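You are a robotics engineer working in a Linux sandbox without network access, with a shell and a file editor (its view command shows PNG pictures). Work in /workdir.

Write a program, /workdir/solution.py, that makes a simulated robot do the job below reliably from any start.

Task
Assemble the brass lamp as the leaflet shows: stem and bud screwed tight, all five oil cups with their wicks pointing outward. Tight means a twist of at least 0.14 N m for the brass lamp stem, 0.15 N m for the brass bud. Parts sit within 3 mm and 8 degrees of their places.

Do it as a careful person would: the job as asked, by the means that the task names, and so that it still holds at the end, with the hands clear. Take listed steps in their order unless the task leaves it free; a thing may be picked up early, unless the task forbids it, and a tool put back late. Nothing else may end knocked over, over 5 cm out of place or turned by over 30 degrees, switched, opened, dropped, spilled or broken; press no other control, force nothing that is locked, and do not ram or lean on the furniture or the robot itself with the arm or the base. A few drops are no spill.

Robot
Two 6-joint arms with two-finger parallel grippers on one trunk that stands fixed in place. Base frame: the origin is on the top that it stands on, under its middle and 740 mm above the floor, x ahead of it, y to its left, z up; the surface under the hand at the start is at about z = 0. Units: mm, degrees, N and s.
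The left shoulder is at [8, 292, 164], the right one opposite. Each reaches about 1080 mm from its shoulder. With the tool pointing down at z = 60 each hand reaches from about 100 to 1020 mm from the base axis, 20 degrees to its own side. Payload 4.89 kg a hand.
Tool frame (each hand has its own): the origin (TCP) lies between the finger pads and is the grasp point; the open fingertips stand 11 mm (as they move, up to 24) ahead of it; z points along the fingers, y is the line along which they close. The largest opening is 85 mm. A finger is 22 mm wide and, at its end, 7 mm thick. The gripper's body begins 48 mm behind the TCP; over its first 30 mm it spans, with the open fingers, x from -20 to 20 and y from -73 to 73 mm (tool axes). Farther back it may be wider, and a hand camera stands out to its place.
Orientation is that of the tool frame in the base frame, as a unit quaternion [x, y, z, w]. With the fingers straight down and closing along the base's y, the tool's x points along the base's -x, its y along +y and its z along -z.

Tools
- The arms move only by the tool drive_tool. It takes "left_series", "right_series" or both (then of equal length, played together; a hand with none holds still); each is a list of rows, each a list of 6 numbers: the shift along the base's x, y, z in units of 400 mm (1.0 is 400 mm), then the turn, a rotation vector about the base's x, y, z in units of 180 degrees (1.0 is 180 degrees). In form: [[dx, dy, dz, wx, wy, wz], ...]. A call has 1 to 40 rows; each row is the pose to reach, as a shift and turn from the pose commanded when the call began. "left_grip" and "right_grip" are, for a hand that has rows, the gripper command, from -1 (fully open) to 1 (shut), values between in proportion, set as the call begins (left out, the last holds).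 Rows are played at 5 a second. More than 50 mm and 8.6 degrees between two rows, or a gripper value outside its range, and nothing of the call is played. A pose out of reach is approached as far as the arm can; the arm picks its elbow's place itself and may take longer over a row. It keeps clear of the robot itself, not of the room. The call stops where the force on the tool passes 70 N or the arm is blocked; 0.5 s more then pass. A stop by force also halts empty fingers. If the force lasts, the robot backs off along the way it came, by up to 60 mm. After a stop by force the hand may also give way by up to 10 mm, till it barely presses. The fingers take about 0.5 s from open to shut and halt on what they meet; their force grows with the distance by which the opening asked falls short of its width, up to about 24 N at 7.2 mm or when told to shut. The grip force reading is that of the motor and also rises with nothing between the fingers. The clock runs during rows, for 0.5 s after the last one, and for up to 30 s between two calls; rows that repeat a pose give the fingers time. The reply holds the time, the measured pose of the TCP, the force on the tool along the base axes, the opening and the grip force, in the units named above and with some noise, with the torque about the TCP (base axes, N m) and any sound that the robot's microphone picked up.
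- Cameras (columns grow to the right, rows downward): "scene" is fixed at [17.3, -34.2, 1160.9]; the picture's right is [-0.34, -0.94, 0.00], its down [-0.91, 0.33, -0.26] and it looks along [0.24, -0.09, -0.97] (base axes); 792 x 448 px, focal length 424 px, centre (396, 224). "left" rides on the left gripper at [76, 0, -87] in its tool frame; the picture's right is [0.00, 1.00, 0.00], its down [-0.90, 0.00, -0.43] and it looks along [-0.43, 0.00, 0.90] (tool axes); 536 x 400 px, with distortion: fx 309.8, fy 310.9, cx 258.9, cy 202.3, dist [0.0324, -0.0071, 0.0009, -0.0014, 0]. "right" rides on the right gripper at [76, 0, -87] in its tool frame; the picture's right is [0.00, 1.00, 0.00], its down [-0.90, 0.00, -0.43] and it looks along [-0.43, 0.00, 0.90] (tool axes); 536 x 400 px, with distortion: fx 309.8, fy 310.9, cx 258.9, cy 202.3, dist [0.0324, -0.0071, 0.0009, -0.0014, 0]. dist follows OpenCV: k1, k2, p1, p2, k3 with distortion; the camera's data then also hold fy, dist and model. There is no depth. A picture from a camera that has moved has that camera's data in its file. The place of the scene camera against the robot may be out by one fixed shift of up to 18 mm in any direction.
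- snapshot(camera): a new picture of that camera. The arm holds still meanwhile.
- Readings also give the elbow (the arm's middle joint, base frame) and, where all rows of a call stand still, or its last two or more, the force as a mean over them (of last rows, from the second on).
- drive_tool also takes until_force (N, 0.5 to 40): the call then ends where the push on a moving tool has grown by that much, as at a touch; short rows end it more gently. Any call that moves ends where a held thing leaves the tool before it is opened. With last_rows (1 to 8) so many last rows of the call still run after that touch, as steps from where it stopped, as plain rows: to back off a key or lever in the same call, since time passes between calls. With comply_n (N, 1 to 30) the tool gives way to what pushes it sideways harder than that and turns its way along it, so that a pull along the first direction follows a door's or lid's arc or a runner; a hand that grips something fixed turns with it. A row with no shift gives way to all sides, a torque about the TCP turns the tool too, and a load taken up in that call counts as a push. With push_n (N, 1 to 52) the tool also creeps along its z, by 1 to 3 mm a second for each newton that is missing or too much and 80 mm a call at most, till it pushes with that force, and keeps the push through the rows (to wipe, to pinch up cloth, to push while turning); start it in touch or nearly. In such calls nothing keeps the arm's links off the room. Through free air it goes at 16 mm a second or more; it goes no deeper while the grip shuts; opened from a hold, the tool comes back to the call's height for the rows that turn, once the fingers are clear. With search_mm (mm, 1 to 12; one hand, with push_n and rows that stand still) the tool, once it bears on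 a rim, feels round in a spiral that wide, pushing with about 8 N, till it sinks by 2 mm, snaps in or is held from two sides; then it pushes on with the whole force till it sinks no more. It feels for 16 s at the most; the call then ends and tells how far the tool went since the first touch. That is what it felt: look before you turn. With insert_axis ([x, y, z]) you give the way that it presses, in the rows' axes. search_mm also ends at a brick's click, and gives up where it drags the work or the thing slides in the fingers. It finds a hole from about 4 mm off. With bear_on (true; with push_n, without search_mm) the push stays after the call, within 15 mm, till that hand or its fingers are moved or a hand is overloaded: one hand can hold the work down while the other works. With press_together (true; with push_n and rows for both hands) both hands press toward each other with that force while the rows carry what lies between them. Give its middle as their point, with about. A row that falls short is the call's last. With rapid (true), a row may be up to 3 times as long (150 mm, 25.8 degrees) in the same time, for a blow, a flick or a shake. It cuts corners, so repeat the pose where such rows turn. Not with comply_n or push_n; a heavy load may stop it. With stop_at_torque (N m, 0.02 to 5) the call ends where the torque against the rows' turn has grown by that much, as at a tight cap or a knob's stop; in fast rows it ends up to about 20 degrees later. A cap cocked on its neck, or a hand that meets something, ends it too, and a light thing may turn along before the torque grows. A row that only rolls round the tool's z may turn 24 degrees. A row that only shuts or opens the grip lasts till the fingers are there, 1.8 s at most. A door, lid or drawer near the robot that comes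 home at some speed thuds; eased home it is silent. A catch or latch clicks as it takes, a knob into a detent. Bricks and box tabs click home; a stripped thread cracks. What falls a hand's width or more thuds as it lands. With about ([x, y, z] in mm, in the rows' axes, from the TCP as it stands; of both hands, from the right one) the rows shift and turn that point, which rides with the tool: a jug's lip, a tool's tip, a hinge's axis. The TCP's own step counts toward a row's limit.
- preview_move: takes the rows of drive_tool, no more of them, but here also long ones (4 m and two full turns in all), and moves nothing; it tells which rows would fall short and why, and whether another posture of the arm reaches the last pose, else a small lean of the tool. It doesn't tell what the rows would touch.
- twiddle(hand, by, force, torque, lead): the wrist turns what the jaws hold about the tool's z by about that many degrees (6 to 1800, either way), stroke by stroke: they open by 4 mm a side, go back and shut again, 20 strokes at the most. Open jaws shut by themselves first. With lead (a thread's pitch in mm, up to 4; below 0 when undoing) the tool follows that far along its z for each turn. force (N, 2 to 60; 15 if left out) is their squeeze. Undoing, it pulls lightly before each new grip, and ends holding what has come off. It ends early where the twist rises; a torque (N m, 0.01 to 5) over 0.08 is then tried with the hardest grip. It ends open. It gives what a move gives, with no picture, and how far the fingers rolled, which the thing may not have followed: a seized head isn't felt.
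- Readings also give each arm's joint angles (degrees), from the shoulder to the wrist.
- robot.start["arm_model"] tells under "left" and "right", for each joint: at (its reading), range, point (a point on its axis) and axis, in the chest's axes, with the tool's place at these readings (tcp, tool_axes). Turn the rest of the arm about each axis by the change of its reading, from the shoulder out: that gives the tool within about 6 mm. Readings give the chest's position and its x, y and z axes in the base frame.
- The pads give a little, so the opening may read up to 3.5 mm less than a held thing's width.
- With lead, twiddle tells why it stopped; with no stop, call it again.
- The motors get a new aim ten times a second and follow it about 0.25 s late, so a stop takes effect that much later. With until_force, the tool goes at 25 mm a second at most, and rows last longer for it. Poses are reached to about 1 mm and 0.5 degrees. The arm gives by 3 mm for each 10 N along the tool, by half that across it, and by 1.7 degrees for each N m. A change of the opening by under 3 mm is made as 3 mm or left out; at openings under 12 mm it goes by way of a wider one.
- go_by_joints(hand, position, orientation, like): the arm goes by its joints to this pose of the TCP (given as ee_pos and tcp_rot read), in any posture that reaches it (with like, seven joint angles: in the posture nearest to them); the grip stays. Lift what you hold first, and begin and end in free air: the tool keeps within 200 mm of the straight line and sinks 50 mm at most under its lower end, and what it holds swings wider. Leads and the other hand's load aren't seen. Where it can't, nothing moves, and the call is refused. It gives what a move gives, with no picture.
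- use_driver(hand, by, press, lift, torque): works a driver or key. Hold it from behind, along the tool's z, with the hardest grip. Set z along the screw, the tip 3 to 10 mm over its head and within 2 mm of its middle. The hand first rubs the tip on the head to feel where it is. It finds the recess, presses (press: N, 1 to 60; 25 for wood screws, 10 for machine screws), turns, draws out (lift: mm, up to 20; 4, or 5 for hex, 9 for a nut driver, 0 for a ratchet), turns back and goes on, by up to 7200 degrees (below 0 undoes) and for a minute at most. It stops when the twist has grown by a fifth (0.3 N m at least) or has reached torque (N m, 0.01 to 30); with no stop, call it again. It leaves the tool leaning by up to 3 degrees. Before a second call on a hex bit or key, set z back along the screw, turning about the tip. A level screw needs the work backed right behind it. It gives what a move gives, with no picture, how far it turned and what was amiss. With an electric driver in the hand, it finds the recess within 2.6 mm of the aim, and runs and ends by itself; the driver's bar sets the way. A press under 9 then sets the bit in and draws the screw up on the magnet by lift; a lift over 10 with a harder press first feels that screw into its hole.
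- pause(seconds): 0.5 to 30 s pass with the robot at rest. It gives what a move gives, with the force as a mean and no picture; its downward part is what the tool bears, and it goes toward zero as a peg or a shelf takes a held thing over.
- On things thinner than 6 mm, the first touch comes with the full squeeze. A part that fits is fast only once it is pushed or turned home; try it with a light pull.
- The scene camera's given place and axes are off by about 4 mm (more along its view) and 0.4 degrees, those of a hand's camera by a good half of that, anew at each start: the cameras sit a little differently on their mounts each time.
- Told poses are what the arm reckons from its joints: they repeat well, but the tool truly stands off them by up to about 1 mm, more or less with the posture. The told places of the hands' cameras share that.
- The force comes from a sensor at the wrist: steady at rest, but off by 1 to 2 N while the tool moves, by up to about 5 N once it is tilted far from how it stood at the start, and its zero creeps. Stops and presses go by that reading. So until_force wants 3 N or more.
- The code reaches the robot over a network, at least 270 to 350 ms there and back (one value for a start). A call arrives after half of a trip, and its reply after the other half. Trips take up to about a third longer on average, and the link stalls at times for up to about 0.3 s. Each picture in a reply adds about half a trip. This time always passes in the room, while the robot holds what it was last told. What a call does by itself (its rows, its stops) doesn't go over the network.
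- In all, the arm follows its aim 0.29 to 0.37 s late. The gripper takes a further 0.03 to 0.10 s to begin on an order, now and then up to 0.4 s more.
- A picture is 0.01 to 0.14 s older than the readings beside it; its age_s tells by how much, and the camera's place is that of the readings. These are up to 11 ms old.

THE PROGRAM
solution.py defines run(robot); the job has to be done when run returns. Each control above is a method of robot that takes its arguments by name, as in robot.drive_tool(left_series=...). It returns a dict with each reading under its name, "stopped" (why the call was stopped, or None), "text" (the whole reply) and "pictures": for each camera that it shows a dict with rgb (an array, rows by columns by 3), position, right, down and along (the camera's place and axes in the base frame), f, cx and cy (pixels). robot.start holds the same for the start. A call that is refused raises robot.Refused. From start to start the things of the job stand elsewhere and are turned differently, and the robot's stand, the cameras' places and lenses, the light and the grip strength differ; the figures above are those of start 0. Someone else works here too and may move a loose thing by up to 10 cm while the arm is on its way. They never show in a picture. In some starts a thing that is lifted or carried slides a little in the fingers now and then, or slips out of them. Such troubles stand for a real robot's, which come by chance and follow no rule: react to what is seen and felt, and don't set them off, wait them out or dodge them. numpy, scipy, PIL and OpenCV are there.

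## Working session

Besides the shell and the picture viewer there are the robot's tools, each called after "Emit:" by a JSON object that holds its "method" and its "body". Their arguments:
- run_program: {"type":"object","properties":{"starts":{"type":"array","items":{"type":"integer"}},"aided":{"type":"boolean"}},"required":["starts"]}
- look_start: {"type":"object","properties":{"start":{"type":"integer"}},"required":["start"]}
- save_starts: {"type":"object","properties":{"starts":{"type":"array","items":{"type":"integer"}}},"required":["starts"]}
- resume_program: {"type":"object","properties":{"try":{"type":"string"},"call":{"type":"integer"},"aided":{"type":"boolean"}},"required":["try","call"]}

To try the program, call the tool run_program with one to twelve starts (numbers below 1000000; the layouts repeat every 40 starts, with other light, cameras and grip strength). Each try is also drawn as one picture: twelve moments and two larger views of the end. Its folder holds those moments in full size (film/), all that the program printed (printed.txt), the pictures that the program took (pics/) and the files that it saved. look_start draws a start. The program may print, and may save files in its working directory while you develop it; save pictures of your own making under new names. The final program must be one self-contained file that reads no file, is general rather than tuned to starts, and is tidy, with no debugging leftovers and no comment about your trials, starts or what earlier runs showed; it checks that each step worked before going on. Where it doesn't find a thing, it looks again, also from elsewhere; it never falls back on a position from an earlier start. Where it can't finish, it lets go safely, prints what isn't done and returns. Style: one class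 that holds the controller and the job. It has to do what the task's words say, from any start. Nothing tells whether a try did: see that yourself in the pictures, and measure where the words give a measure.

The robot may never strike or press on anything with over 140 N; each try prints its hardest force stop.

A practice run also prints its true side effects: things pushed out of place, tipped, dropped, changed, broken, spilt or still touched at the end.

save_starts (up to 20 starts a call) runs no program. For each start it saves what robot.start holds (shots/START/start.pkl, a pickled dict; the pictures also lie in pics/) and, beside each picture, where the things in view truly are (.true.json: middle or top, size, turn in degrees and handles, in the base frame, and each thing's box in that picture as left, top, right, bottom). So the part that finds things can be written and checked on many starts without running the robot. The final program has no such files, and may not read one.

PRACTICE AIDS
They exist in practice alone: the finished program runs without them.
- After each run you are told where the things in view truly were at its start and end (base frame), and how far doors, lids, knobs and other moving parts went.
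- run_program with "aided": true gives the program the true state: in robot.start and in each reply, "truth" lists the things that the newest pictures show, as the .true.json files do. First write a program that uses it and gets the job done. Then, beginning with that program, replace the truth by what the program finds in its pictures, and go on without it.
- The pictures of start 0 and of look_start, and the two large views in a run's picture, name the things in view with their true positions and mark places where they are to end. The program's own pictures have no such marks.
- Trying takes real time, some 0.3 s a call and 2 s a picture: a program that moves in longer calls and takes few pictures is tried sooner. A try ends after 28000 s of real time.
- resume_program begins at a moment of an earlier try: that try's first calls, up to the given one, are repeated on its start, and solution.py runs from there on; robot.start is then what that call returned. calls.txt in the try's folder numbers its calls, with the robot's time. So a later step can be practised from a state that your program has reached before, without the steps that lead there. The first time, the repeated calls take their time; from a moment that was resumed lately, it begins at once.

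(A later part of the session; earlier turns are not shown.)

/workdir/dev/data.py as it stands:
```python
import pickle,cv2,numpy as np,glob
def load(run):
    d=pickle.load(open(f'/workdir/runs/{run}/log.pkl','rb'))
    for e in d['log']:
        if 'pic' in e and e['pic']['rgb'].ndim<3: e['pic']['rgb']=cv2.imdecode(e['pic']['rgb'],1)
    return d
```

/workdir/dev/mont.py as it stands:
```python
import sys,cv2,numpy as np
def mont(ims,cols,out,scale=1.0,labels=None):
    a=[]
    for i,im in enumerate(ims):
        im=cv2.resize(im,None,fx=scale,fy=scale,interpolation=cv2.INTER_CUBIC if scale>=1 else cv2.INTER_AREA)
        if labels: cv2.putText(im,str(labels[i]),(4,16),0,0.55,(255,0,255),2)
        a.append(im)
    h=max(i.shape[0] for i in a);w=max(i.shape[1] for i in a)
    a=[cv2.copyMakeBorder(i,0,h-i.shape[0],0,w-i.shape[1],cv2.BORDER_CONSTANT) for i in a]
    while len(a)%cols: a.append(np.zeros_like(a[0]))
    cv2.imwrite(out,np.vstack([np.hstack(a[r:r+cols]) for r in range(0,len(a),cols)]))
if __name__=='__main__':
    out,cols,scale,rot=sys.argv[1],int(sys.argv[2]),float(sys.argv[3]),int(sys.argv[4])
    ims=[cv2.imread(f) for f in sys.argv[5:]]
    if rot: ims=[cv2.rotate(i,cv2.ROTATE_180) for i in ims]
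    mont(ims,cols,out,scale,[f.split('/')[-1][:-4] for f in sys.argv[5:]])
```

```bash
cd /workdir && cat src/d_motion.py dev/truth.py dev/build.py
```

```text
# ---------------------------------------------------------------- the job

ROBOT_GAP, ROOM_GAP = 42.0, 25.0
PARKED = np.array([0.0, -5.0, 52.0, 47.0, 90.0, 0.0])


class LampAssembler:
    """Drives the two arms, keeps track of what stands on the table and assembles the lamp."""

    def __init__(self, robot):
        self.robot = robot
        self.reading = robot.start
        self.things = []
        self.arms = {}
        for hand in HANDS:
            base = np.add(robot.start["chest position"], robot.start["arm_model"][hand]["point"][0])
            tool = self.measured(hand)
            self.arms[hand] = SimpleNamespace(
                side=-np.sign(base[1]), base=base, aim=tool, held=None, correction=np.eye(4),
                mount=invert(tool) @ camera_pose(robot.start["pictures"][hand]))

    # ------------------------------------------------------------ readings and plain moves

    def measured(self, hand):
        pose = shift(self.reading[hand + "_ee_pos"])
        pose[:3, :3] = Rotation.from_quat(self.reading[hand + "_tcp_rot"]).as_matrix()
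        return pose

    def joints(self, hand):
        return np.delete(self.reading[hand + "_joint angles"], 2)

    def opening(self, hand):
        return self.reading[hand + "_opening"]

    @staticmethod
    def rows_for(start, poses):
        return [[*((pose[:3, 3] - start[:3, 3]) / 400), *(rotation_between(start, pose) / 180)] for pose in poses]

    def play(self, hand, poses, opening=None, **options):
        """One call of drive_tool; tells whether the hand got to the last pose."""
        arm = self.arms[hand]
        options[hand + "_series"] = self.rows_for(arm.aim, poses)
        if opening is not None:
            options[hand + "_grip"] = float(np.clip(1 - 2 * opening / FULL_OPENING, -1, 1))
        self.reading = self.robot.drive_tool(**options)
        tool = self.measured(hand)
        arrived = (not self.reading["stopped"] and length(tool[:3, 3] - poses[-1][:3, 3]) < 4
                   and length(rotation_between(tool, poses[-1])) < 2)
        arm.aim = poses[-1] if arrived else tool
        return arrived

    def follow(self, hand, poses, **options):
        """Plays poses in as many calls as they need."""
        poses = list(poses)
        while poses:
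            start = self.arms[hand].aim
            count = len(list(itertools.takewhile(lambda pose: length(rotation_between(start, pose)) < 165, poses[:40])))
            if not self.play(hand, poses[:count], **options):
                return False
            poses = poses[count:]
        return True

    @staticmethod
    def line(start, end, step=45.0):
        count = max(length(end[:3, 3] - start[:3, 3]) / step, length(rotation_between(start, end)) / 8, 1)
        return [blend(start, end, share) for share in np.linspace(0, 1, int(np.ceil(count)) + 1)[1:]]

    def slide(self, hand, goal, step=45.0, **options):
        return self.follow(hand, self.line(self.arms[hand].aim, goal, step) + [goal], **options)

    def set_jaws(self, hand, opening):
        self.play(hand, [self.arms[hand].aim] * 3, opening)

    # ------------------------------------------------------------ keeping clear

    def room_distance(self, points, ignore=()):
        """The distance from points to the table, the wall behind it and the things on it."""
        distance = points[..., 2].copy()
        wall = 720.0
        for thing in self.things:
            if not any(thing is other for other in ignore):
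                distance = np.minimum(distance, thing_distance(thing, points))
            if thing.kind == "leaflet":
                wall = thing.pose[0, 3] + LEAFLET_DEPTH + 45
        return np.minimum(distance, wall - points[..., 0])

    def room_gap(self, hand, joints, opening, held=None, ignore=()):
        """For each posture, how far the arm, the gripper and its load stay from everything in the room."""
        at = arm_points(self.arms[hand], joints)
        points = gripper_points(opening)
        if held is not None:
            points = np.vstack([points, carry(held.pose, held.shape.points)])
        gap = self.room_distance(carry(at.tool, points), ignore).min(1)
        for start, end, radius in arm_links(at)[3:]:
            centres = np.linspace(start, end, 7, axis=1)
            gap = np.minimum(gap, self.room_distance(centres, ignore).min(1) - radius - 10)
        return gap

    def robot_gap(self, hand, joints, opening, other_joints=None):
        """For each posture, how far the arm stays from its own root, the mast and the other arm."""
        at = arm_points(self.arms[hand], joints)
        other = arm_points(self.arms[OTHER[hand]], self.joints(OTHER[hand]) if other_joints is None else other_joints)
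        links = arm_links(at)
        centres = np.concatenate([np.linspace(start, end, 8 if k in (1, 3) else 3, axis=1)
                                  for k, (start, end, _) in enumerate(links[2:])], 1)
        radii = np.concatenate([[radius] * (8 if k in (1, 3) else 3) for k, (_, _, radius) in enumerate(links[2:])])
        wide = 45 + 0.12 * opening
        hand_centres = [(0, 0, -65), (0, wide, -60), (0, -wide, -60), (80, 0, -100),
                        (0, opening / 2, -15), (0, -opening / 2, -15), (0, opening / 2, 10), (0, -opening / 2, 10)]
        centres = np.concatenate([centres, carry(at.tool, hand_centres)], 1)
        radii = np.concatenate([radii, [35, 20, 20, 30, 18, 18, 12, 12]])
        other_hand = [tuple(carry(other.tool[0], [(0, y, -60), (0, y, 10)])) + (28,) for y in (-45, 45)]
        other_hand.append(tuple(carry(other.tool[0], [(0, 0, -100), (80, 0, -100)])) + (32,))
        gap = np.min([(capsule_distance(centres, *link) - radii).min(1)
                      for link in MAST + arm_links(other) + other_hand], 0)
        for start, end, radius in links[:4]:
            own = capsule_distance(centres[:, -17:], start[:, None], end[:, None], radius) - radii[-17:]
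            gap = np.minimum(gap, own.min(1))
        return gap

    def route(self, hand, goal):
        """Tool poses that lead to the goal by the joints, over whatever is in the way, or None."""
        arm = self.arms[hand]
        start = arm.aim
        routes = []
        for height in (0, 200, 270, 340, 430, 540):
            ends = [shift(0, 0, max(height - pose[2, 3], 0)) @ pose for pose in (start, goal)]
            rise, descent = self.line(start, ends[0]), self.line(ends[1], goal)
            rise, descent = (rise if ends[0][2, 3] > start[2, 3] else []), (descent if ends[1][2, 3] > goal[2, 3] else [])
            joints, reached = arm_joints(arm, ends)
            if height and not reached.all():
                continue
            for middle in (joints.mean(0), (joints.mean(0) * (2, 1, 1, 1, 1, 2) + PARKED * (0, 1, 1, 1, 1, 0)) / 2):
                fine = arm_points(arm, np.vstack([np.linspace(joints[0], middle, 60), np.linspace(middle, joints[1], 60)])).tool
                turned = np.degrees(Rotation.from_matrix(fine[1:, :3, :3] @ fine[:-1, :3, :3].transpose(0, 2, 1)).magnitude())
                rows = np.cumsum(np.maximum(length(np.diff(fine[:, :3, 3], axis=0)) / 42, turned / 7.2))
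                marks = np.searchsorted(rows, np.linspace(0, rows[-1], int(rows[-1]) + 2)[1:-1]) + 1
                across, previous = [], ends[0]
                for pose in list(fine[marks]) + [ends[1]]:
                    across += self.line(previous, pose, 49)
                    previous = pose
                poses = rise + across + descent
                margin = self.route_margin(hand, [start] + poses, len(rise), len(descent))
                if margin >= 0:
                    return poses
                routes.append((margin, poses))
        margin, poses = max(routes, key=lambda entry: entry[0])
        return poses if margin > -10 else None

    def route_margin(self, hand, poses, rising, descending):
        """How much room a route has to spare; its ends may be as tight as the poses it joins."""
        arm = self.arms[hand]
        dense = [pose for a, b in zip(poses, poses[1:]) for pose in (a, blend(a, b, 0.5))] + poses[-1:]
        joints, reached = arm_joints(arm, dense)
        if not reached[2:].all():
            return -np.inf
        dense = np.array(dense)
        room = self.room_gap(hand, joints, self.opening(hand), arm.held)
        robot = self.robot_gap(hand, joints, self.opening(hand))
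        from_start, to_goal = (length(dense[:, :3, 3] - dense[end, :3, 3]) for end in (0, -1))
        index = np.arange(len(dense))
        from_start[index <= 2 * rising] = to_goal[index >= len(dense) - 1 - 2 * descending] = 0
        room_needed = np.minimum(ROOM_GAP, np.minimum(room[0] + from_start / 4, room[-1] + to_goal / 4) - 1)
        robot_needed = np.minimum(ROBOT_GAP, np.minimum(robot[0] + from_start / 8, robot[-1] + to_goal / 8) - 4)
        spare = room - room_needed
        return min(np.where(room < 8, 10 * spare, spare).min(), (robot - robot_needed).min())

    def travel(self, hand, goal, opening=None):
        """Moves a hand through free air; tells whether it got there."""
        poses = self.route(hand, goal)
        return poses is not None and self.follow(hand, poses + [goal], opening=opening)

    def parked(self, swing):
        return PARKED + (swing, 0, 0, 0, 0, 0)

    def park(self, hand, swing=0.0):
        """Raises an arm out of the other's way, swung toward the middle by so many degrees."""
        if np.abs(self.joints(hand) - self.parked(swing))[:4].max() < 3:
            return True
        joints = self.parked(swing)
        joints[5] = np.clip(self.joints(hand)[5], -120, 120)
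        return self.travel(hand, arm_points(self.arms[hand], joints).tool[0])

    def reachable(self, hand, tools, opening, other_joints=None, room=ROOM_GAP, robot=ROBOT_GAP):
        """Which of the tool poses the hand can take with room to spare."""
        joints, good = arm_joints(self.arms[hand], tools)
        if good.any():
            good[good] = self.robot_gap(hand, joints[good], opening, other_joints) > robot
        if good.any():
            good[good] = self.room_gap(hand, joints[good], opening, self.arms[hand].held) > room
        return good

    def looking_at(self, hand, spot, distance, bearing, dip):
        """The tool pose whose camera sees a spot in the clear part of its picture, along a bearing and dip."""
        along = level(bearing) * np.cos(np.radians(dip)) - Z * np.sin(np.radians(dip))
        right = level(bearing + 90)
        camera = shift(spot - distance * along)
        camera[:3, :3] = np.stack([right, np.cross(along, right), along], 1)
        return camera @ turn(X, -8) @ invert(self.arms[hand].mount)
import pickle, time
def from_truth(t):
    n = t['name']; c = np.array(t['centre']); z0 = t['foot_top_z'][0]; yaw = t['yaw']
    if 'board' in n: return make_thing('board', shift(c[0], c[1], 0) @ turn(Z, yaw+90))
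    if 'leaflet' in n: return make_thing('leaflet', shift(c[0], c[1], 0) @ turn(Z, yaw+90) @ shift(-96.5, 0, 0))
    k = n.split()[-1]
    if k == 'cup' and t['tilt']: return make_thing(k, shift(c[0], c[1], 0) @ turn(Z, yaw-90))
    off = {'cup': -4.5, 'bracket': -6.4}.get(k, 0)
    return make_thing(k, shift(c[0], c[1], z0) @ turn(Z, yaw-90) @ shift(off, 0, 0))
class Dev(LampAssembler):
    def __init__(s, robot):
        if 'arm_model' not in robot.start or 'left' not in robot.start.get('pictures', {}):
            st = dict(robot.pause(seconds=0.5)); st.setdefault('chest position', [0, 0, 163.8])
            st['arm_model'] = {h: dict(point=[[60.2, y, 0.1]]) for h, y in (('left', 420.1), ('right', -419.9))}
            sn = {h: robot.snapshot(camera=h) for h in HANDS}
            st['pictures'] = {h: sn[h]['pictures'][h] for h in HANDS}; st['truth'] = sum((sn[h].get('truth', []) for h in HANDS), [])
            robot.start = st
        super().__init__(robot); s.log = []; s.truth = []; s.note(robot.start); s.t0 = time.time()
    def note(s, r):
        for t in r.get('truth', []):
            if not any(w in t['name'] for w in ('brass', 'cup board', 'stem board')) or 'foot_top_z' not in t: continue
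            same = [k for k, u in enumerate(s.truth) if u['name'] == t['name'] and ('cup' != t['name'][-3:] or np.linalg.norm(np.subtract(u['centre'], t['centre'])) < 15)]
            if same: s.truth[same[0]] = t
            else: s.truth.append(t)
        s.things = [from_truth(t) for t in s.truth if 'T' not in getattr(s, 'skip', '') or True]
    def snap(s, cam, tag='', update=True):
        r = s.robot.snapshot(camera=cam)
        if update: s.note(r)
        p = dict(r['pictures'][cam]); p['rgb'] = cv2.imencode('.png', p['rgb'])[1]
        s.log.append(dict(cam=cam, tag=tag, pic=p, truth=r.get('truth'), reading={k: v for k, v in s.reading.items() if k not in ('truth', 'pictures')}, mount=s.arms[cam].mount if cam in s.arms else None))
        return r
    def say(s, *a): print('[%.0f %.0f]' % (s.reading['time'], time.time()-s.t0), *a)
    def save(s): pickle.dump(dict(log=s.log, truth=s.truth), open('log.pkl', 'wb'))
import sys,glob
src=''.join(open(f).read()+'\n\n' for f in sorted(glob.glob('/workdir/src/*.py'))).rstrip()+'\n'
for f in sys.argv[1:]: src+='\n\n'+open(f).read()
open('/workdir/solution.py','w').write(src)
compile(src,'solution.py','exec')
```

```bash
cd /workdir && cat dev/c2.py dev/lib.py; cat /tmp/t5.py
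```

```text
def run(robot):
    c = Dev(robot)
    try: job(c)
    finally: c.save()
def rd(c, h):
    r = c.reading
    return 'p %s F %s op %.1f %s %s' % (r[h+'_ee_pos'], r.get(h+'_mean force', r[h+'_contact_force']), r[h+'_opening'], (r['stopped'] or '')[:60], [l for l in r['text'].split('\n') if 'sound' in l or 'heard' in l or 'rolled' in l])
def tr(c, r, *keys):
    return [(t['name'][-7:], t['centre'], t['yaw'], t['tilt'], t['foot_top_z']) for t in r['truth'] if any(t['name'].endswith(k) for k in keys)]
def get(c, kind): return [t for t in c.things if t.kind == kind]
def around(c, h, spot, dist, bs, tag, dips=(70, 60, 80, 50)):
    arm = c.arms[h]; th = arm.side*arm_joints(arm, shift(spot+100*Z) @ DOWN)[0][0, 0]
    for b0 in bs:
        cands = [c.looking_at(h, spot, d, th+b0+db, dip) for d in (dist, dist+50, dist+110) for dip in dips for db in (0, 20, -20, 40, -40)]
        ok = c.reachable(h, cands, 85)
        if ok.any() and c.travel(h, cands[int(np.argmax(ok))]): r = c.snap(h, tag)
    return r
def plan(c, hands, thing, height, targets, yaws, op):
    for h in hands:
        best = None
        for T in targets:
            for y in yaws:
                grip = shift(0, 0, height) @ turn(Z, y) @ DOWN
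                tools = [thing.pose @ grip, T @ grip, shift(0, 0, 60) @ thing.pose @ grip, shift(0, 0, 40) @ T @ grip]
                j, ok = arm_joints(c.arms[h], tools)
                if not ok.all(): continue
                g = c.robot_gap(h, j, op, c.parked(0)).min()
                if g < 45 or c.room_gap(h, j, op, ignore=[thing]).min() < 2: continue
                cost = np.abs(j[:, 5]).max()
                if best is None or cost < best[0]: best = (cost, h, grip, T)
        if best: return best[1:]
def pick(c, h, thing, grip, op):
    c.park(OTHER[h])
    G = thing.pose @ grip
    ok = c.travel(h, shift(0, 0, 60) @ G, op); c.snap(h, 'pre-'+thing.kind, False)
    c.slide(h, G, 20); c.snap(h, 'at-'+thing.kind, False)
    c.set_jaws(h, 0); c.say('grip', thing.kind, ok, rd(c, h))
    ok = c.follow(h, [shift(0, 0, z) @ G for z in (2, 4, 7, 10, 14, 18, 24, 32, 45, 65, 80, 80, 80)])
    c.say('lift', ok, rd(c, h)); c.arms[h].held = make_thing(thing.kind, invert(grip))
    c.truth = [t for t, u in zip(c.truth, c.things) if u is not thing]; c.things = [u for u in c.things if u is not thing]
    c.snap(h, 'held-'+thing.kind, False)
def lower(c, h, P, above, need, force=4):
    c.slide(h, shift(0, 0, above) @ P, 15); c.snap(h, 'above', False)
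    for dx, dy in [(0, 0)] + [(1.5*np.cos(a), 1.5*np.sin(a)) for a in np.radians([0, 120, 240, 60, 180, 300])]:
        Q = shift(dx, dy, 0) @ P
        c.slide(h, shift(0, 0, above) @ Q, 5)
        c.slide(h, shift(0, 0, -4) @ Q, 1.5, until_force=force)
        z = c.measured(h)[2, 3]-P[2, 3]
        c.say(' lower %.1f %.1f dz %.1f' % (dx, dy, z), rd(c, h))
        if z < need: return True
def screw(c, h, tq):
    for i in range(5):
        c.reading = c.robot.twiddle(hand=h, by=900, force=20, torque=tq, lead=1.25); c.arms[h].aim = c.measured(h)
        c.say(' tw', rd(c, h))
        if c.reading['stopped']: break
def away(c, h, op):
    c.arms[h].held = None
    c.set_jaws(h, op); c.slide(h, shift(0, 0, 70) @ c.arms[h].aim, 15)
def job(c):
    for h in HANDS: c.slide(h, shift(0, 0, 400-c.arms[h].aim[2, 3]) @ c.arms[h].aim)
    c.park('left'); c.park('right')
    for h in ('right', 'left'):
        s = -c.arms[h].side
        for spot, b, dip in (((250, -100*s, 0), -30*s, 80), ((250, -380*s, 0), -90*s, 62)):
            if c.travel(h, c.looking_at(h, np.array(spot, float), 560, b, dip)): c.snap(h, 'over')
        if h == 'right': c.park(h)
    c.say([(t.kind, np.round(t.pose[:3, 3]).tolist()) for t in c.things])
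    F = shift(get(c, 'foot')[0].pose[:3, 3]); yaws = range(0, 360, 20)
    any_yaw = [F @ turn(Z, a) for a in range(0, 360, 45)]
    th = get(c, 'stem')[0]
    h, grip, T = plan(c, ['left'], th, 85, [shift(0, 0, 36) @ T for T in any_yaw], yaws, 50)
    pick(c, h, th, grip, 50); c.travel(h, shift(0, 0, 50) @ T @ grip); c.snap(h, 'hover', False)
    lower(c, h, T @ grip, 15, 8); screw(c, h, 0.2); away(c, h, 85)
    r = around(c, h, F[:3, 3]+130*Z, 170, (-50, 50), 'lamp1'); c.say(tr(c, r, 'foot', 'stem'))
    F = shift(get(c, 'foot')[0].pose[:3, 3]); any_yaw = [F @ turn(Z, a) for a in range(0, 360, 72)]
    th = get(c, 'bracket')[0]
    h, grip, T = plan(c, ['left'], th, 37, [shift(0, 0, 122.5) @ T for T in any_yaw], yaws, 50)
    pick(c, h, th, grip, 50); c.travel(h, shift(0, 0, 70) @ T @ grip); c.snap(h, 'hover', False)
    lower(c, h, T @ grip, 38, 4, 6); away(c, h, 60); c.set_jaws(h, 85)
    r = around(c, h, F[:3, 3]+145*Z, 190, (-50, 50), 'lamp2'); c.say(tr(c, r, 'foot', 'stem', 'bracket'))
    F = shift(get(c, 'foot')[0].pose[:3, 3])
    th = get(c, 'bud')[0]
    h, grip, T = plan(c, ['left', 'right'], th, 32, [shift(0, 0, 148.5) @ F @ turn(Z, a) for a in range(0, 360, 45)], yaws, 46)
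    pick(c, h, th, grip, 46); c.travel(h, shift(0, 0, 40) @ T @ grip); c.snap(h, 'hover', False)
    lower(c, h, T @ grip, 13, 6); screw(c, h, 0.21); away(c, h, 85)
    r = around(c, h, F[:3, 3]+145*Z, 190, (-50, 50), 'lamp3'); c.say(tr(c, r, 'foot', 'stem', 'bracket', 'bud'))
    free = list(range(5))
    for pos in [t['centre'] for t in c.truth if t['name'].endswith('cup') and not t['tilt']]:
        th = min(get(c, 'cup'), key=lambda t: length(middle_of(t)-pos))
        B = get(c, 'bracket')[0].pose.copy(); B[:2, 3] = get(c, 'foot')[0].pose[:2, 3]
        ts = [B @ turn(Z, 72*k) @ shift(67, 0, SOCKET_TOP-11) for k in free]
        p = plan(c, ['right', 'left'], th, 37, ts, (0, 180), 60)
        if not p: c.say('no plan', pos); continue
        h, grip, T = p; free.pop([T is t for t in ts].index(True))
        pick(c, h, th, grip, 60); c.travel(h, shift(0, 0, 45) @ T @ grip); c.snap(h, 'hover', False)
        lower(c, h, T @ grip, 15, 8)
        P = c.arms[h].aim
        for k in range(2):
            c.slide(h, shift(0, 0, -6) @ T @ grip, 1.0, until_force=4); c.reading = c.robot.pause(seconds=0.5); c.say(' push', rd(c, h))
        r = c.snap(h, 'in', False); c.say(tr(c, r, 'foot', 'bracket', 'cup'))
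        away(c, h, 56); c.set_jaws(h, 85)
        r = around(c, h, F[:3, 3]+145*Z, 210, (0,), 'lamp4'); c.say(tr(c, r, 'foot', 'cup'))
    c.park(h)
import sys,glob,time,pickle
sys.path.insert(0,'/workdir/dev')
for _f in sorted(glob.glob('/workdir/src/*.py')): exec(compile(open(_f).read(),_f,'exec'))
from data import load
from mont import mont
exec(open('/workdir/dev/truth.py').read().split('class Dev')[0])
np.set_printoptions(precision=2,suppress=True,linewidth=170)
def tool_of(e):
    r=e['reading'];h=e['cam']; p=shift(r[h+'_ee_pos']); p[:3,:3]=Rotation.from_quat(r[h+'_tcp_rot']).as_matrix(); return p
ARMS={h:SimpleNamespace(side=-np.sign(y),base=np.array([60.1,y,163.9])) for h,y in(('left',420),('right',-420))}
BALL=all_directions(20)
def view_of(e,corr=None):
    v=make_view(e['pic'],camera_pose(e['pic'])@(np.eye(4) if corr is None else corr),3 if corr is None else 0.5); v.raw=e['pic']['rgb']
    tool=camera_pose(e['pic'])@invert(e['mount']); v.tool=tool
    links=list(MAST)
    for h in HANDS:
        l=arm_links(arm_points(ARMS[h],np.delete(e['reading'][h+'_joint angles'],2)))
        links+=l[:6] if h==e['cam'] else l
    hide(v,[carry(tool,b) for b in finger_blocks(e['reading'][e['cam']+'_opening'])]+[np.vstack([a+r*BALL,b+r*BALL]) for a,b,r in links])
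    return v
def truths(e,kind): return [from_truth(t) for t in e['truth'] if t['name'].endswith(kind) and 'foot_top_z' in t]
def overlay(v,things,others=(),half=None,out=420,centre=None):
    c,d=project(v,middle_of(things[0]) if centre is None else centre)
    half=half or things[0].shape.size*1.15
    s=out/2/(half*v.lens[0,0]/d)
    M=np.array([[s,0,out/2-s*c[0]],[0,s,out/2-s*c[1]]])
    im=cv2.warpAffine(np.clip(v.rgb[...,::-1],0,255).astype(np.uint8),M,(out,out),flags=cv2.INTER_CUBIC)
    hid=cv2.warpAffine(v.hidden,M,(out,out)); im[hid>0]=im[hid>0]*0.7+np.array([60,0,0])
    for t in things:
        E=visible_edges(v,t); o=E[:,-1]
        p=project(v,carry(t.pose,E[:,:3]))[0]*s+M[:,2]
        for q,k in zip(p,o): cv2.circle(im,tuple(np.round(q*16).astype(int)),16,(255,0,0) if k else (0,0,255),-1,cv2.LINE_AA,4)
    return im
def pose_str(t): return 'xyz %s lean %.1f yaw %.1f q %.2f'%(np.round(t.pose[:3,3],1),lean(t.pose),heading(t.pose[:3,0]),getattr(t,'quality',-1))
def rectify(v,origin,right,ur,vr,s=12,grid=5,up=Z):
    u=np.arange(ur[0],ur[1],1/s); w=np.arange(vr[1],vr[0],-1/s)
    P=np.asarray(origin,float)+u[None,:,None]*right+w[:,None,None]*up
    px=project(v,P)[0].astype(np.float32)
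    im=cv2.remap(np.clip(v.rgb[...,::-1],0,255).astype(np.uint8),px,None,cv2.INTER_CUBIC)
    for a in range(int(np.ceil(ur[0]/grid))*grid,int(ur[1])+1,grid):
        x=int((a-ur[0])*s); cv2.putText(im,str(a),(x-6,12),0,0.4,(200,0,0),1)
        for b in range(int(np.ceil(vr[0]/grid))*grid,int(vr[1])+1,grid):
            y=int((vr[1]-b)*s); cv2.circle(im,(x,y),1,(255,0,0),-1)
    for b in range(int(np.ceil(vr[0]/grid))*grid,int(vr[1])+1,grid): cv2.putText(im,str(b),(0,int((vr[1]-b)*s)+4),0,0.4,(200,0,0),1)
    return im
exec(open('/workdir/dev/lib.py').read())
for run in sys.argv[1:]:
    d=load(run); L=d['log']
    V=[view_of(e) for e in L if e['tag']=='over']
    TT=[t for e in L[:4] if e['truth'] for t in e['truth'] if 'foot_top_z' in t and ('brass' in t['name'] or 'board' in t['name'])] if run[:3]=='013' else d['truth']
    TR=[from_truth(t) for t in TT]
    def err(f):
        c=[t for t in TR if t.kind==f.kind]
        t=min(c,key=lambda t:length(t.pose[:3,3]-f.pose[:3,3]))
        return 'd%s dyaw %.1f lean %.0f q %.2f e %.0f'%(np.round(f.pose[:3,3]-t.pose[:3,3],1),wrap(heading(f.pose[:3,0])-heading(t.pose[:3,0]),180 if f.kind=='board' else f.shape.spin or (360 if f.kind=='leaflet' else 1e-3)),lean(f.pose),f.quality,f.evidence)
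    t0=time.time(); DBG.clear(); known=find_flat('board',V,2)+find_flat('leaflet',V,1)
    print(run,len(V),DBG,'%.1fs'%(time.time()-t0))
    for f in known: print('  ',f.kind,err(f))
    missing=['foot','bracket','stem','bud']+['cup']*5; bad=[]
    while missing:
        t0=time.time()
        S=[screened(v,known) for v in V]
        sp=[s for s in brass_spots(S) if not any(length(s[0]-b)<20 for b in bad)]
        if not sp: break
        p,n=sp[0]; t1=time.time()
        probe=p+20*BALL+15*Z
        W=sorted(S,key=lambda v:-shows(v,probe).mean()/length(v.pose[:3,3]-p))[:3]; W=[v for v in W if shows(v,probe).mean()>0.5]
        fs=[recognise(k,W,p,max(20,shape_of(k).size*0.4),(-2,24)) for k in dict.fromkeys(missing)]
        f=max(fs,key=lambda f:f.evidence)
        print('  ',np.round(p),n,len(sp),len(W),f.kind,err(f),[round(x.evidence) for x in fs],'%.1f %.1fs'%(t1-t0,time.time()-t1),flush=True)
        if f.evidence>10: known.append(f); missing.remove(f.kind)
        else: bad.append(p)
    print('  missing',missing)
```

View /workdir/start0/pics/000_scene.png

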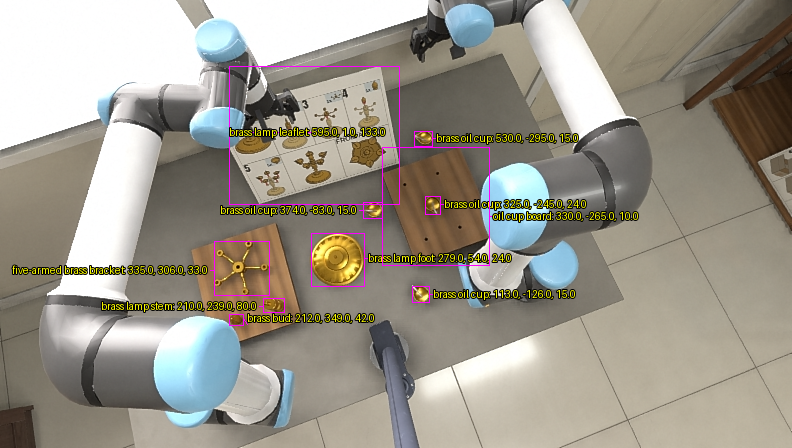

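```bash
cd /workdir && ls runs runs/013_start9 runs/013_start9/film pics && cat runs/013_start9/printed.txt | cut -c1-220 | head -70; cat dev/data.py dev/mont.py; cat /tmp/t4.py; python3 -c "
import pickle
d=pickle.load(open('dev/layouts.pkl','rb'))
for t in d[0]: print(t)
"
```

```text
pics:
a.png
b.png
m1.png
m2.png
ov0.png
ov1.png
ov2.png
ov3.png

runs:
002_start1
004_start0
005_start0
006_start0
007_start0
008_start0
009_start0
010_start0
011_start0
012_start10
012_start17
012_start2
012_start8
013_start28
013_start9
014_start28

runs/013_start9:
calls.txt
film
film.png
log.pkl
pics
printed.txt
solution.py

runs/013_start9/film:
00_0s.png
01_20s.png
02_34s.png
03_112s.png
04_170s.png
05_202s.png
06_225s.png
07_318s.png
08_385s.png
09_453s.png
10_504s.png
11_574s.png
[27 30] [('foot', [293.0, -15.0, 0.0]), ('bracket', [375.0, 220.0, 20.0]), ('cup', [262.0, -164.0, 0.0]), ('cup', [128.0, -111.0, 0.0]), ('cup', [328.0, -293.0, 9.0]), ('cup', [455.0, 42.0, 0.0]), ('cup', [439.0, -115.0,
[36 42] grip stem True p [249.9, 141.6, 105.2] F [0.23, 0.17, 0.19] op 29.7  []
[40 46] lift True p [249.7, 142.4, 184.9] F [0.2, 0.73, -3.83] op 29.7  []
[49 59]  lower 0.0 0.0 dz 5.3 p [293.2, -15.2, 126.3] F [0.3, 0.5, -3.0] op 29.2 stopped in row 9 (left hand): the force on the tool changed  []
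[112 112]  tw p [292.1, -14.1, 123.3] F [-0.18, -0.22, -0.1] op 44.8  ['fingers rolled: 900.0']
[159 154]  tw p [292.0, -14.4, 121.0] F [0.18, 0.0, -0.74] op 44.8 the twist at the wrist rose to the torque asked for ['fingers rolled: 521.0']
[170 165] [('mp foot', [293.0, -14.0, 24.0], -87.0, 0, [0.0, 47.0]), ('mp stem', [293.0, -14.0, 96.0], -87.0, 0, [36.0, 157.0])]
[178 173] grip bracket True p [375.6, 220.4, 57.1] F [-0.01, 0.17, 0.34] op 27.5  []
[182 178] lift True p [375.6, 220.9, 137.3] F [-0.43, -0.05, -3.33] op 27.5  []
[191 192]  lower 0.0 0.0 dz 41.5 p [294.7, -13.9, 201.0] F [1.9, 0.7, 1.2] op 0.0 stopped in row 3 (left hand): the force on the tool changed  []
[194 197]  lower 1.5 0.0 dz 41.7 p [294.2, -14.0, 201.2] F [3.3, 1.8, 1.3] op 0.0 stopped in row 4 (left hand): the force on the tool changed  []
[200 202]  lower -0.7 1.3 dz 21.1 p [290.4, -13.1, 180.6] F [0.1, 0.2, 0.9] op 0.0 stopped in row 15 (left hand): the force on the tool changed []
[205 208]  lower -0.8 -1.3 dz 20.9 p [292.6, -15.5, 180.4] F [-0.3, 0.2, 1.0] op 0.0 stopped in row 14 (left hand): the force on the tool changed []
[211 214]  lower 0.8 1.3 dz 21.0 p [293.2, -12.8, 180.5] F [0.4, 0.2, 0.8] op 0.0 stopped in row 15 (left hand): the force on the tool changed []
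[217 221]  lower -1.5 0.0 dz 21.0 p [291.6, -14.2, 180.5] F [-0.2, 0.8, 0.7] op 0.0 stopped in row 15 (left hand): the force on the tool changed []
[223 227]  lower 0.8 -1.3 dz 21.0 p [293.6, -14.9, 180.5] F [-0.4, -0.7, 1.3] op 0.0 stopped in row 15 (left hand): the force on the tool changed []
[235 242] [('mp foot', [293.0, -14.0, 24.0], -87.0, 0, [0.0, 47.0]), ('bracket', [288.0, -11.0, 134.0], -122.0, 0, [121.0, 147.0]), ('mp stem', [293.0, -14.0, 96.0], -87.0, 0, [36.0, 157.0])]
[244 251] grip bud True p [242.3, 251.9, 51.9] F [-0.39, 0.22, 0.48] op 25.1  []
[247 255] lift True p [242.6, 252.2, 132.0] F [-0.16, 0.08, -1.37] op 25.1  []
[257 270]  lower 0.0 0.0 dz 3.0 p [292.7, -13.8, 183.5] F [-0.4, 0.7, 0.4] op 24.8 stopped in row 9 (left hand): the force on the tool changed  []
[318 346]  tw p [292.6, -14.2, 181.8] F [0.38, -0.6, 0.1] op 38.1  ['fingers rolled: 900.0']
[365 421]  tw p [293.2, -14.3, 179.2] F [0.26, -0.42, 0.11] op 38.1 the twist at the wrist rose to the torque asked for ['fingers rolled: 542.0']
[376 434] [('mp foot', [293.0, -14.0, 24.0], -87.0, 0, [0.0, 47.0]), ('bracket', [288.0, -11.0, 134.0], -123.0, 0, [121.0, 147.0]), ('mp stem', [293.0, -14.0, 96.0], -88.0, 0, [36.0, 157.0]), ('ass bud', [293.0, -14.0, 1
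[389 449] grip cup True p [127.0, -112.2, 37.7] F [-0.43, 0.27, 1.1] op 41.6  []
[393 454] lift True p [126.7, -111.9, 117.1] F [-0.61, 0.0, -0.06] op 41.6  []
[404 470]  lower 0.0 0.0 dz 9.0 p [359.3, -11.4, 178.0] F [0.8, 1.1, 0.2] op 41.6 stopped in row 8 (right hand): the force on the tool changed []
[408 476]  lower 1.5 0.0 dz 8.3 p [361.6, -10.4, 177.3] F [-1.3, -1.4, 1.0] op 41.6 stopped in row 7 (right hand): the force on the tool changed []
[411 481]  lower -0.7 1.3 dz 9.6 p [359.4, -8.7, 178.6] F [-1.4, 0.4, 1.2] op 41.6 stopped in row 7 (right hand): the force on the tool changed []
[415 486]  lower -0.8 -1.3 dz 9.6 p [359.1, -11.7, 178.6] F [-0.2, 0.6, 1.6] op 41.6 stopped in row 6 (right hand): the force on the tool changed []
[419 491]  lower 0.8 1.3 dz 9.7 p [359.8, -8.9, 178.7] F [-0.8, -0.2, 1.5] op 41.6 stopped in row 6 (right hand): the force on the tool changed []
[422 496]  lower -1.5 0.0 dz 9.6 p [358.7, -11.2, 178.6] F [-0.7, -0.3, 1.2] op 41.6 stopped in row 6 (right hand): the force on the tool changed []
[427 503]  lower 0.8 -1.3 dz -1.0 p [360.9, -11.4, 168.0] F [-0.8, 0.1, 1.2] op 41.6 stopped in row 14 (right hand): the force on the tool change []
[430 507]  push p [360.9, -11.4, 168.0] F [-0.72, 0.17, 0.95] op 41.6  []
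[433 513]  push p [361.0, -11.3, 168.0] F [-0.75, 0.49, 0.7] op 41.6  []
[433 514] [('mp foot', [293.0, -14.0, 24.0], -87.0, 0, [0.0, 47.0]), ('bracket', [288.0, -11.0, 134.0], -123.0, 0, [121.0, 147.0]), ('oil cup', [262.0, -164.0, 9.0], -155.0, 47, [-25.0, 43.0]), ('oil cup', [365.0, -11.0,
[442 524] [('mp foot', [293.0, -14.0, 24.0], -87.0, 0, [0.0, 47.0]), ('oil cup', [262.0, -164.0, 9.0], -155.0, 47, [-25.0, 43.0]), ('oil cup', [365.0, -11.0, 145.0], 93.0, 0, [130.0, 159.0]), ('oil cup', [324.0, -293.0, 
[450 534] grip cup True p [328.8, -292.5, 46.3] F [-1.0, 0.61, 1.2] op 41.6  []
[453 539] lift True p [328.4, -292.5, 125.8] F [-0.73, 0.23, -0.68] op 41.6  []
[464 556]  lower 0.0 0.0 dz -1.8 p [241.1, -56.2, 167.2] F [-0.9, 0.4, 1.5] op 41.6 stopped in row 14 (right hand): the force on the tool change []
[467 561]  push p [241.1, -56.2, 167.2] F [-0.85, 0.48, 1.27] op 41.6  []
[470 566]  push p [241.1, -56.2, 167.2] F [-0.55, 0.48, 1.1] op 41.6  []
[470 568] [('mp foot', [293.0, -14.0, 24.0], -87.0, 0, [0.0, 47.0]), ('bracket', [288.0, -11.0, 134.0], -123.0, 0, [121.0, 147.0]), ('oil cup', [262.0, -164.0, 9.0], -155.0, 47, [-25.0, 43.0]), ('oil cup', [365.0, -11.0,
[478 578] [('mp foot', [293.0, -14.0, 24.0], -87.0, 0, [0.0, 47.0]), ('oil cup', [262.0, -164.0, 9.0], -155.0, 47, [-25.0, 43.0]), ('oil cup', [365.0, -11.0, 145.0], 93.0, 0, [130.0, 159.0]), ('oil cup', [237.0, -59.0, 1
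[485 587] grip cup True p [455.0, 42.6, 37.3] F [-0.38, 0.55, 1.68] op 41.6  []
[489 593] lift True p [454.8, 42.5, 116.9] F [-0.77, 0.01, -0.12] op 41.6  []
[498 610]  lower 0.0 0.0 dz 16.6 p [316.8, -76.8, 185.6] F [-0.5, 0.7, 1.8] op 41.3 stopped in row 3 (right hand): the force on the tool changed []
[501 616]  lower 1.5 0.0 dz 16.6 p [317.6, -76.4, 185.6] F [-1.6, 0.7, 2.0] op 41.3 stopped in row 2 (right hand): the force on the tool changed []
[504 621]  lower -0.7 1.3 dz 16.6 p [317.7, -75.7, 185.6] F [-1.0, 0.1, 1.7] op 41.3 stopped in row 3 (right hand): the force on the tool changed []
[507 628]  lower -0.8 -1.3 dz 16.5 p [316.0, -76.9, 185.5] F [-0.5, 0.4, 1.6] op 41.3 stopped in row 3 (right hand): the force on the tool changed []
[509 632]  lower 0.8 1.3 dz 16.5 p [317.1, -76.0, 185.5] F [-1.1, 1.0, 1.4] op 41.3 stopped in row 3 (right hand): the force on the tool changed []
[512 637]  lower -1.5 0.0 dz 16.8 p [316.0, -76.2, 185.8] F [-0.8, 1.1, 1.6] op 41.3 stopped in row 3 (right hand): the force on the tool changed []
[515 643]  lower 0.8 -1.3 dz 16.6 p [317.5, -77.0, 185.6] F [-1.3, 0.7, 1.6] op 41.3 stopped in row 3 (right hand): the force on the tool changed []
[518 648]  push p [317.6, -77.6, 185.5] F [-1.16, 1.21, 1.12] op 41.3  []
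[521 652]  push p [317.6, -77.6, 185.5] F [-1.29, 1.19, 1.01] op 41.3  []
[521 654] [('mp foot', [293.0, -14.0, 24.0], -87.0, 0, [0.0, 47.0]), ('bracket', [288.0, -11.0, 134.0], -123.0, 0, [121.0, 147.0]), ('oil cup', [262.0, -164.0, 9.0], -155.0, 47, [-25.0, 43.0]), ('oil cup', [365.0, -11.0,
[530 663] [('mp foot', [293.0, -14.0, 24.0], -87.0, 0, [0.0, 47.0]), ('oil cup', [262.0, -164.0, 9.0], -155.0, 47, [-25.0, 43.0]), ('oil cup', [365.0, -11.0, 145.0], 93.0, 0, [130.0, 159.0]), ('oil cup', [237.0, -59.0, 1
[539 673] grip cup True p [438.8, -114.8, 36.8] F [-0.55, 0.61, 1.18] op 41.6  []
[543 677] lift True p [438.8, -114.9, 117.0] F [-0.57, 0.32, -0.3] op 41.6  []
[555 692]  lower 0.0 0.0 dz 0.1 p [310.5, 51.1, 169.1] F [-0.1, 1.6, -1.0] op 41.6 stopped in row 13 (right hand): the force on the tool change []
[558 697]  push p [310.3, 51.1, 167.2] F [0.87, 2.64, -0.08] op 41.6  []
[561 702]  push p [310.3, 51.1, 167.2] F [0.96, 2.19, 0.5] op 41.6  []
[561 704] [('mp foot', [293.0, -14.0, 24.0], -87.0, 0, [0.0, 47.0]), ('bracket', [288.0, -11.0, 134.0], -123.0, 0, [121.0, 147.0]), ('oil cup', [262.0, -164.0, 9.0], -155.0, 47, [-25.0, 43.0]), ('oil cup', [365.0, -11.0,
[570 714] [('mp foot', [293.0, -14.0, 24.0], -87.0, 0, [0.0, 47.0]), ('oil cup', [262.0, -164.0, 9.0], -155.0, 47, [-25.0, 43.0]), ('oil cup', [365.0, -11.0, 145.0], 93.0, 0, [130.0, 159.0]), ('oil cup', [237.0, -59.0, 1
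import pickle,cv2,numpy as np,glob
def load(run):
    d=pickle.load(open(f'/workdir/runs/{run}/log.pkl','rb'))
    for e in d['log']:
        if 'pic' in e and e['pic']['rgb'].ndim<3: e['pic']['rgb']=cv2.imdecode(e['pic']['rgb'],1)
    return d
import sys,cv2,numpy as np
def mont(ims,cols,out,scale=1.0,labels=None):
    a=[]
    for i,im in enumerate(ims):
        im=cv2.resize(im,None,fx=scale,fy=scale,interpolation=cv2.INTER_CUBIC if scale>=1 else cv2.INTER_AREA)
        if labels: cv2.putText(im,str(labels[i]),(4,16),0,0.55,(255,0,255),2)
        a.append(im)
    h=max(i.shape[0] for i in a);w=max(i.shape[1] for i in a)
    a=[cv2.copyMakeBorder(i,0,h-i.shape[0],0,w-i.shape[1],cv2.BORDER_CONSTANT) for i in a]
    while len(a)%cols: a.append(np.zeros_like(a[0]))
    cv2.imwrite(out,np.vstack([np.hstack(a[r:r+cols]) for r in range(0,len(a),cols)]))
if __name__=='__main__':
    out,cols,scale,rot=sys.argv[1],int(sys.argv[2]),float(sys.argv[3]),int(sys.argv[4])
    ims=[cv2.imread(f) for f in sys.argv[5:]]
    if rot: ims=[cv2.rotate(i,cv2.ROTATE_180) for i in ims]
    mont(ims,cols,out,scale,[f.split('/')[-1][:-4] for f in sys.argv[5:]])
exec(open('/workdir/dev/lib.py').read())
C=pickle.load(open('/workdir/dev/cams.pkl','rb'))
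L=load('013_start9')['log']
V=[view_of(L[i],C[('start9','right')]) for i in (45,52)]
T=[from_truth(t) for t in L[52]['truth']+L[51]['truth'] if 'brass' in t['name'] and not t['tilt'] and 'leaf' not in t['name'] and t['centre']!=[312,55,145]]
T=list({(t.kind,tuple(np.round(t.pose[:3,3]/10))):t for t in T}.values())
ims=[]
for views in (V,V[:1],V[1:]):
  for spot in ((322,-77),(293,40),(250,-14)):
    t0=time.time(); f=recognise('cup',views,T,np.array(spot+(20,)),30,(-2,30)); print(spot,pose_str(f),'%.0f'%f.evidence,np.round(DBG),'%.1f'%(time.time()-t0))
    if spot[0]==322: ims+=[overlay(v,[f],T,half=70,out=450) for v in f.views]
mont(ims,4,'/workdir/pics/m2.png')
{'name': 'brass lamp foot', 'centre': [279.0, 54.0, 24.0], 'size': [148.0, 148.0, 47.0], 'yaw': -79.0, 'tilt': 0, 'foot_top_z': [0.0, 47.0]}
{'name': 'five-armed brass bracket', 'centre': [335.0, 306.0, 33.0], 'size': [146.0, 139.0, 26.0], 'yaw': -91.0, 'tilt': 0, 'foot_top_z': [20.0, 46.0]}
{'name': 'brass oil cup', 'centre': [530.0, -295.0, 15.0], 'size': [42.0, 51.0, 29.0], 'yaw': 151.0, 'tilt': 0, 'foot_top_z': [0.0, 29.0]}
{'name': 'brass oil cup', 'centre': [113.0, -126.0, 15.0], 'size': [42.0, 51.0, 29.0], 'yaw': 118.0, 'tilt': 0, 'foot_top_z': [0.0, 29.0]}
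{'name': 'brass oil cup', 'centre': [325.0, -245.0, 24.0], 'size': [42.0, 51.0, 29.0], 'yaw': -90.0, 'tilt': 0, 'foot_top_z': [9.0, 38.0]}
{'name': 'brass oil cup', 'centre': [374.0, -83.0, 15.0], 'size': [42.0, 51.0, 29.0], 'yaw': 168.0, 'tilt': 0, 'foot_top_z': [0.0, 29.0]}
{'name': 'brass lamp stem', 'centre': [210.0, 239.0, 80.0], 'size': [30.0, 30.0, 120.0], 'yaw': -91.0, 'tilt': 0, 'foot_top_z': [20.0, 141.0]}
{'name': 'brass bud', 'centre': [212.0, 349.0, 42.0], 'size': [26.0, 26.0, 44.0], 'yaw': -91.0, 'tilt': 0, 'foot_top_z': [20.0, 64.0]}
{'name': 'brass lamp leaflet', 'centre': [595.0, 1.0, 133.0], 'size': [420.0, 193.0, 265.0], 'yaw': -93.0, 'tilt': 0, 'foot_top_z': [0.0, 265.0], 'box': [-24, 56, 461, 381]}
{'name': 'oil cup board', 'centre': [330.0, -265.0, 10.0], 'size': [240.0, 280.0, 20.0], 'yaw': -90.0, 'tilt': 0, 'foot_top_z': [0.0, 20.0], 'box': [-24, -6, 61, 40]}
```

```bash
cd /workdir && grep -n -i "twiddle" runs/013_start28/calls.txt | cut -c1-200; head -5 runs/013_start28/calls.txt | cut -c1-200; sed -n 1,16p runs/013_start28/printed.txt | cut -c1-260; cat dev/c3.py; nproc; hostname; free -m
```

```text
29:29 122.0 s twiddle
30:30 171.5 s twiddle
70:70 310.8 s twiddle
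71:71 359.5 s twiddle
1 1.9 s drive_tool
2 3.5 s drive_tool
3 7.0 s drive_tool
4 11.7 s drive_tool
5 15.3 s drive_tool
[31 34] [('foot', [324.0, -155.0, 0.0]), ('bracket', [370.0, 160.0, 20.0]), ('cup', [30.0, -193.0, 0.0]), ('cup', [161.0, -518.0, 0.0]), ('cup', [330.0, -395.0, 9.0]), ('cup', [553.0, -419.0, 0.0]), ('cup', [307.0, -560.0, 0.0]), ('stem', [240.0, 91.0, 20.0]),
[40 45] grip stem True p [239.2, 90.9, 104.9] F [-0.29, -1.2, 1.04] op 29.6  []
[44 49] lift True p [240.0, 90.6, 184.8] F [-0.08, 0.45, -3.13] op 29.6  []
[54 62]  lower 0.0 0.0 dz 10.9 p [323.5, -155.4, 131.9] F [0.2, 0.3, -2.3] op 29.6 stopped in row 6 (left hand): the force on the tool changed  []
[58 66]  lower 1.5 0.0 dz 5.2 p [325.5, -155.3, 126.2] F [-0.8, -0.2, -3.0] op 29.1 stopped in row 9 (left hand): the force on the tool changed  []
[122 121]  tw p [325.1, -154.9, 124.9] F [-0.57, 0.42, 0.31] op 45.6  ['fingers rolled: 900.0']
[172 166]  tw p [324.6, -154.3, 123.6] F [-0.59, 0.68, -0.34] op 44.4 the twist at the wrist rose to the torque asked for ['fingers rolled: 526.0']
[183 177] [('mp foot', [325.0, -155.0, 24.0], -113.0, 0, [0.0, 47.0]), ('mp stem', [325.0, -155.0, 96.0], -87.0, 0, [36.0, 157.0])]
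[192 185] grip bracket True p [369.9, 160.3, 57.5] F [-0.54, 1.22, 1.5] op 27.6  []
[196 191] lift True p [370.0, 159.9, 136.9] F [-0.39, 0.27, -2.45] op 27.6  []
[210 214]  lower 0.0 0.0 dz -0.6 p [324.7, -155.2, 158.9] F [0.1, 0.3, -1.8] op 27.6 stopped in row 29 (left hand): the force on the tool changed []
[224 230] [('mp foot', [325.0, -155.0, 24.0], -113.0, 0, [0.0, 47.0]), ('bracket', [320.0, -152.0, 134.0], -124.0, 0, [121.0, 147.0]), ('mp stem', [325.0, -155.0, 96.0], -87.0, 0, [36.0, 157.0])]
[233 240] grip bud True p [239.9, 200.7, 52.1] F [-0.77, 0.33, 0.86] op 25.2  []
[237 244] lift True p [239.0, 201.0, 131.9] F [-0.28, 0.43, -1.3] op 25.2  []
[247 258]  lower 0.0 0.0 dz 3.8 p [324.8, -154.5, 184.3] F [-0.3, 0.0, 0.4] op 25.2 stopped in row 8 (left hand): the force on the tool changed  []
[311 328]  tw p [324.5, -154.7, 181.3] F [-0.38, -0.14, -0.04] op 38.0  ['fingers rolled: 900.0']
def run(robot):
    c = Dev(robot)
    try:
        c.snap('scene')
        h = 'right'; F = np.array([325., -155, 0])
        for spot, b, dist, dip in (((0, 0, 169), 90, 150, 0), ((0, 0, 140), 90, 200, 0), ((67.5, 1, 143), 90, 135, 0), ((67.5, 1, 143), 110, 135, -12), ((0, 0, 80), 90, 190, 0), ((0, 0, 30), 90, 200, 14),
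                                   ((-54, -41, 143), 127, 135, 0), ((-54, -41, 143), 37, 135, 0), ((0, 0, 169), 37, 170, 0), ((0, 0, 80), 37, 200, 0)):
            T = c.looking_at(h, F+spot, dist, b, dip)
            if c.reachable(h, [T], 85, room=8, robot=30)[0] and c.travel(h, T): c.snap(h, 'side')
            else: print('no', spot, b)
    finally: c.save()
2
               total        used        free      shared  buff/cache   available
Mem:            3984         239        3832          13          74        3745
Swap:              0           0           0bash: hostname: command not found
```

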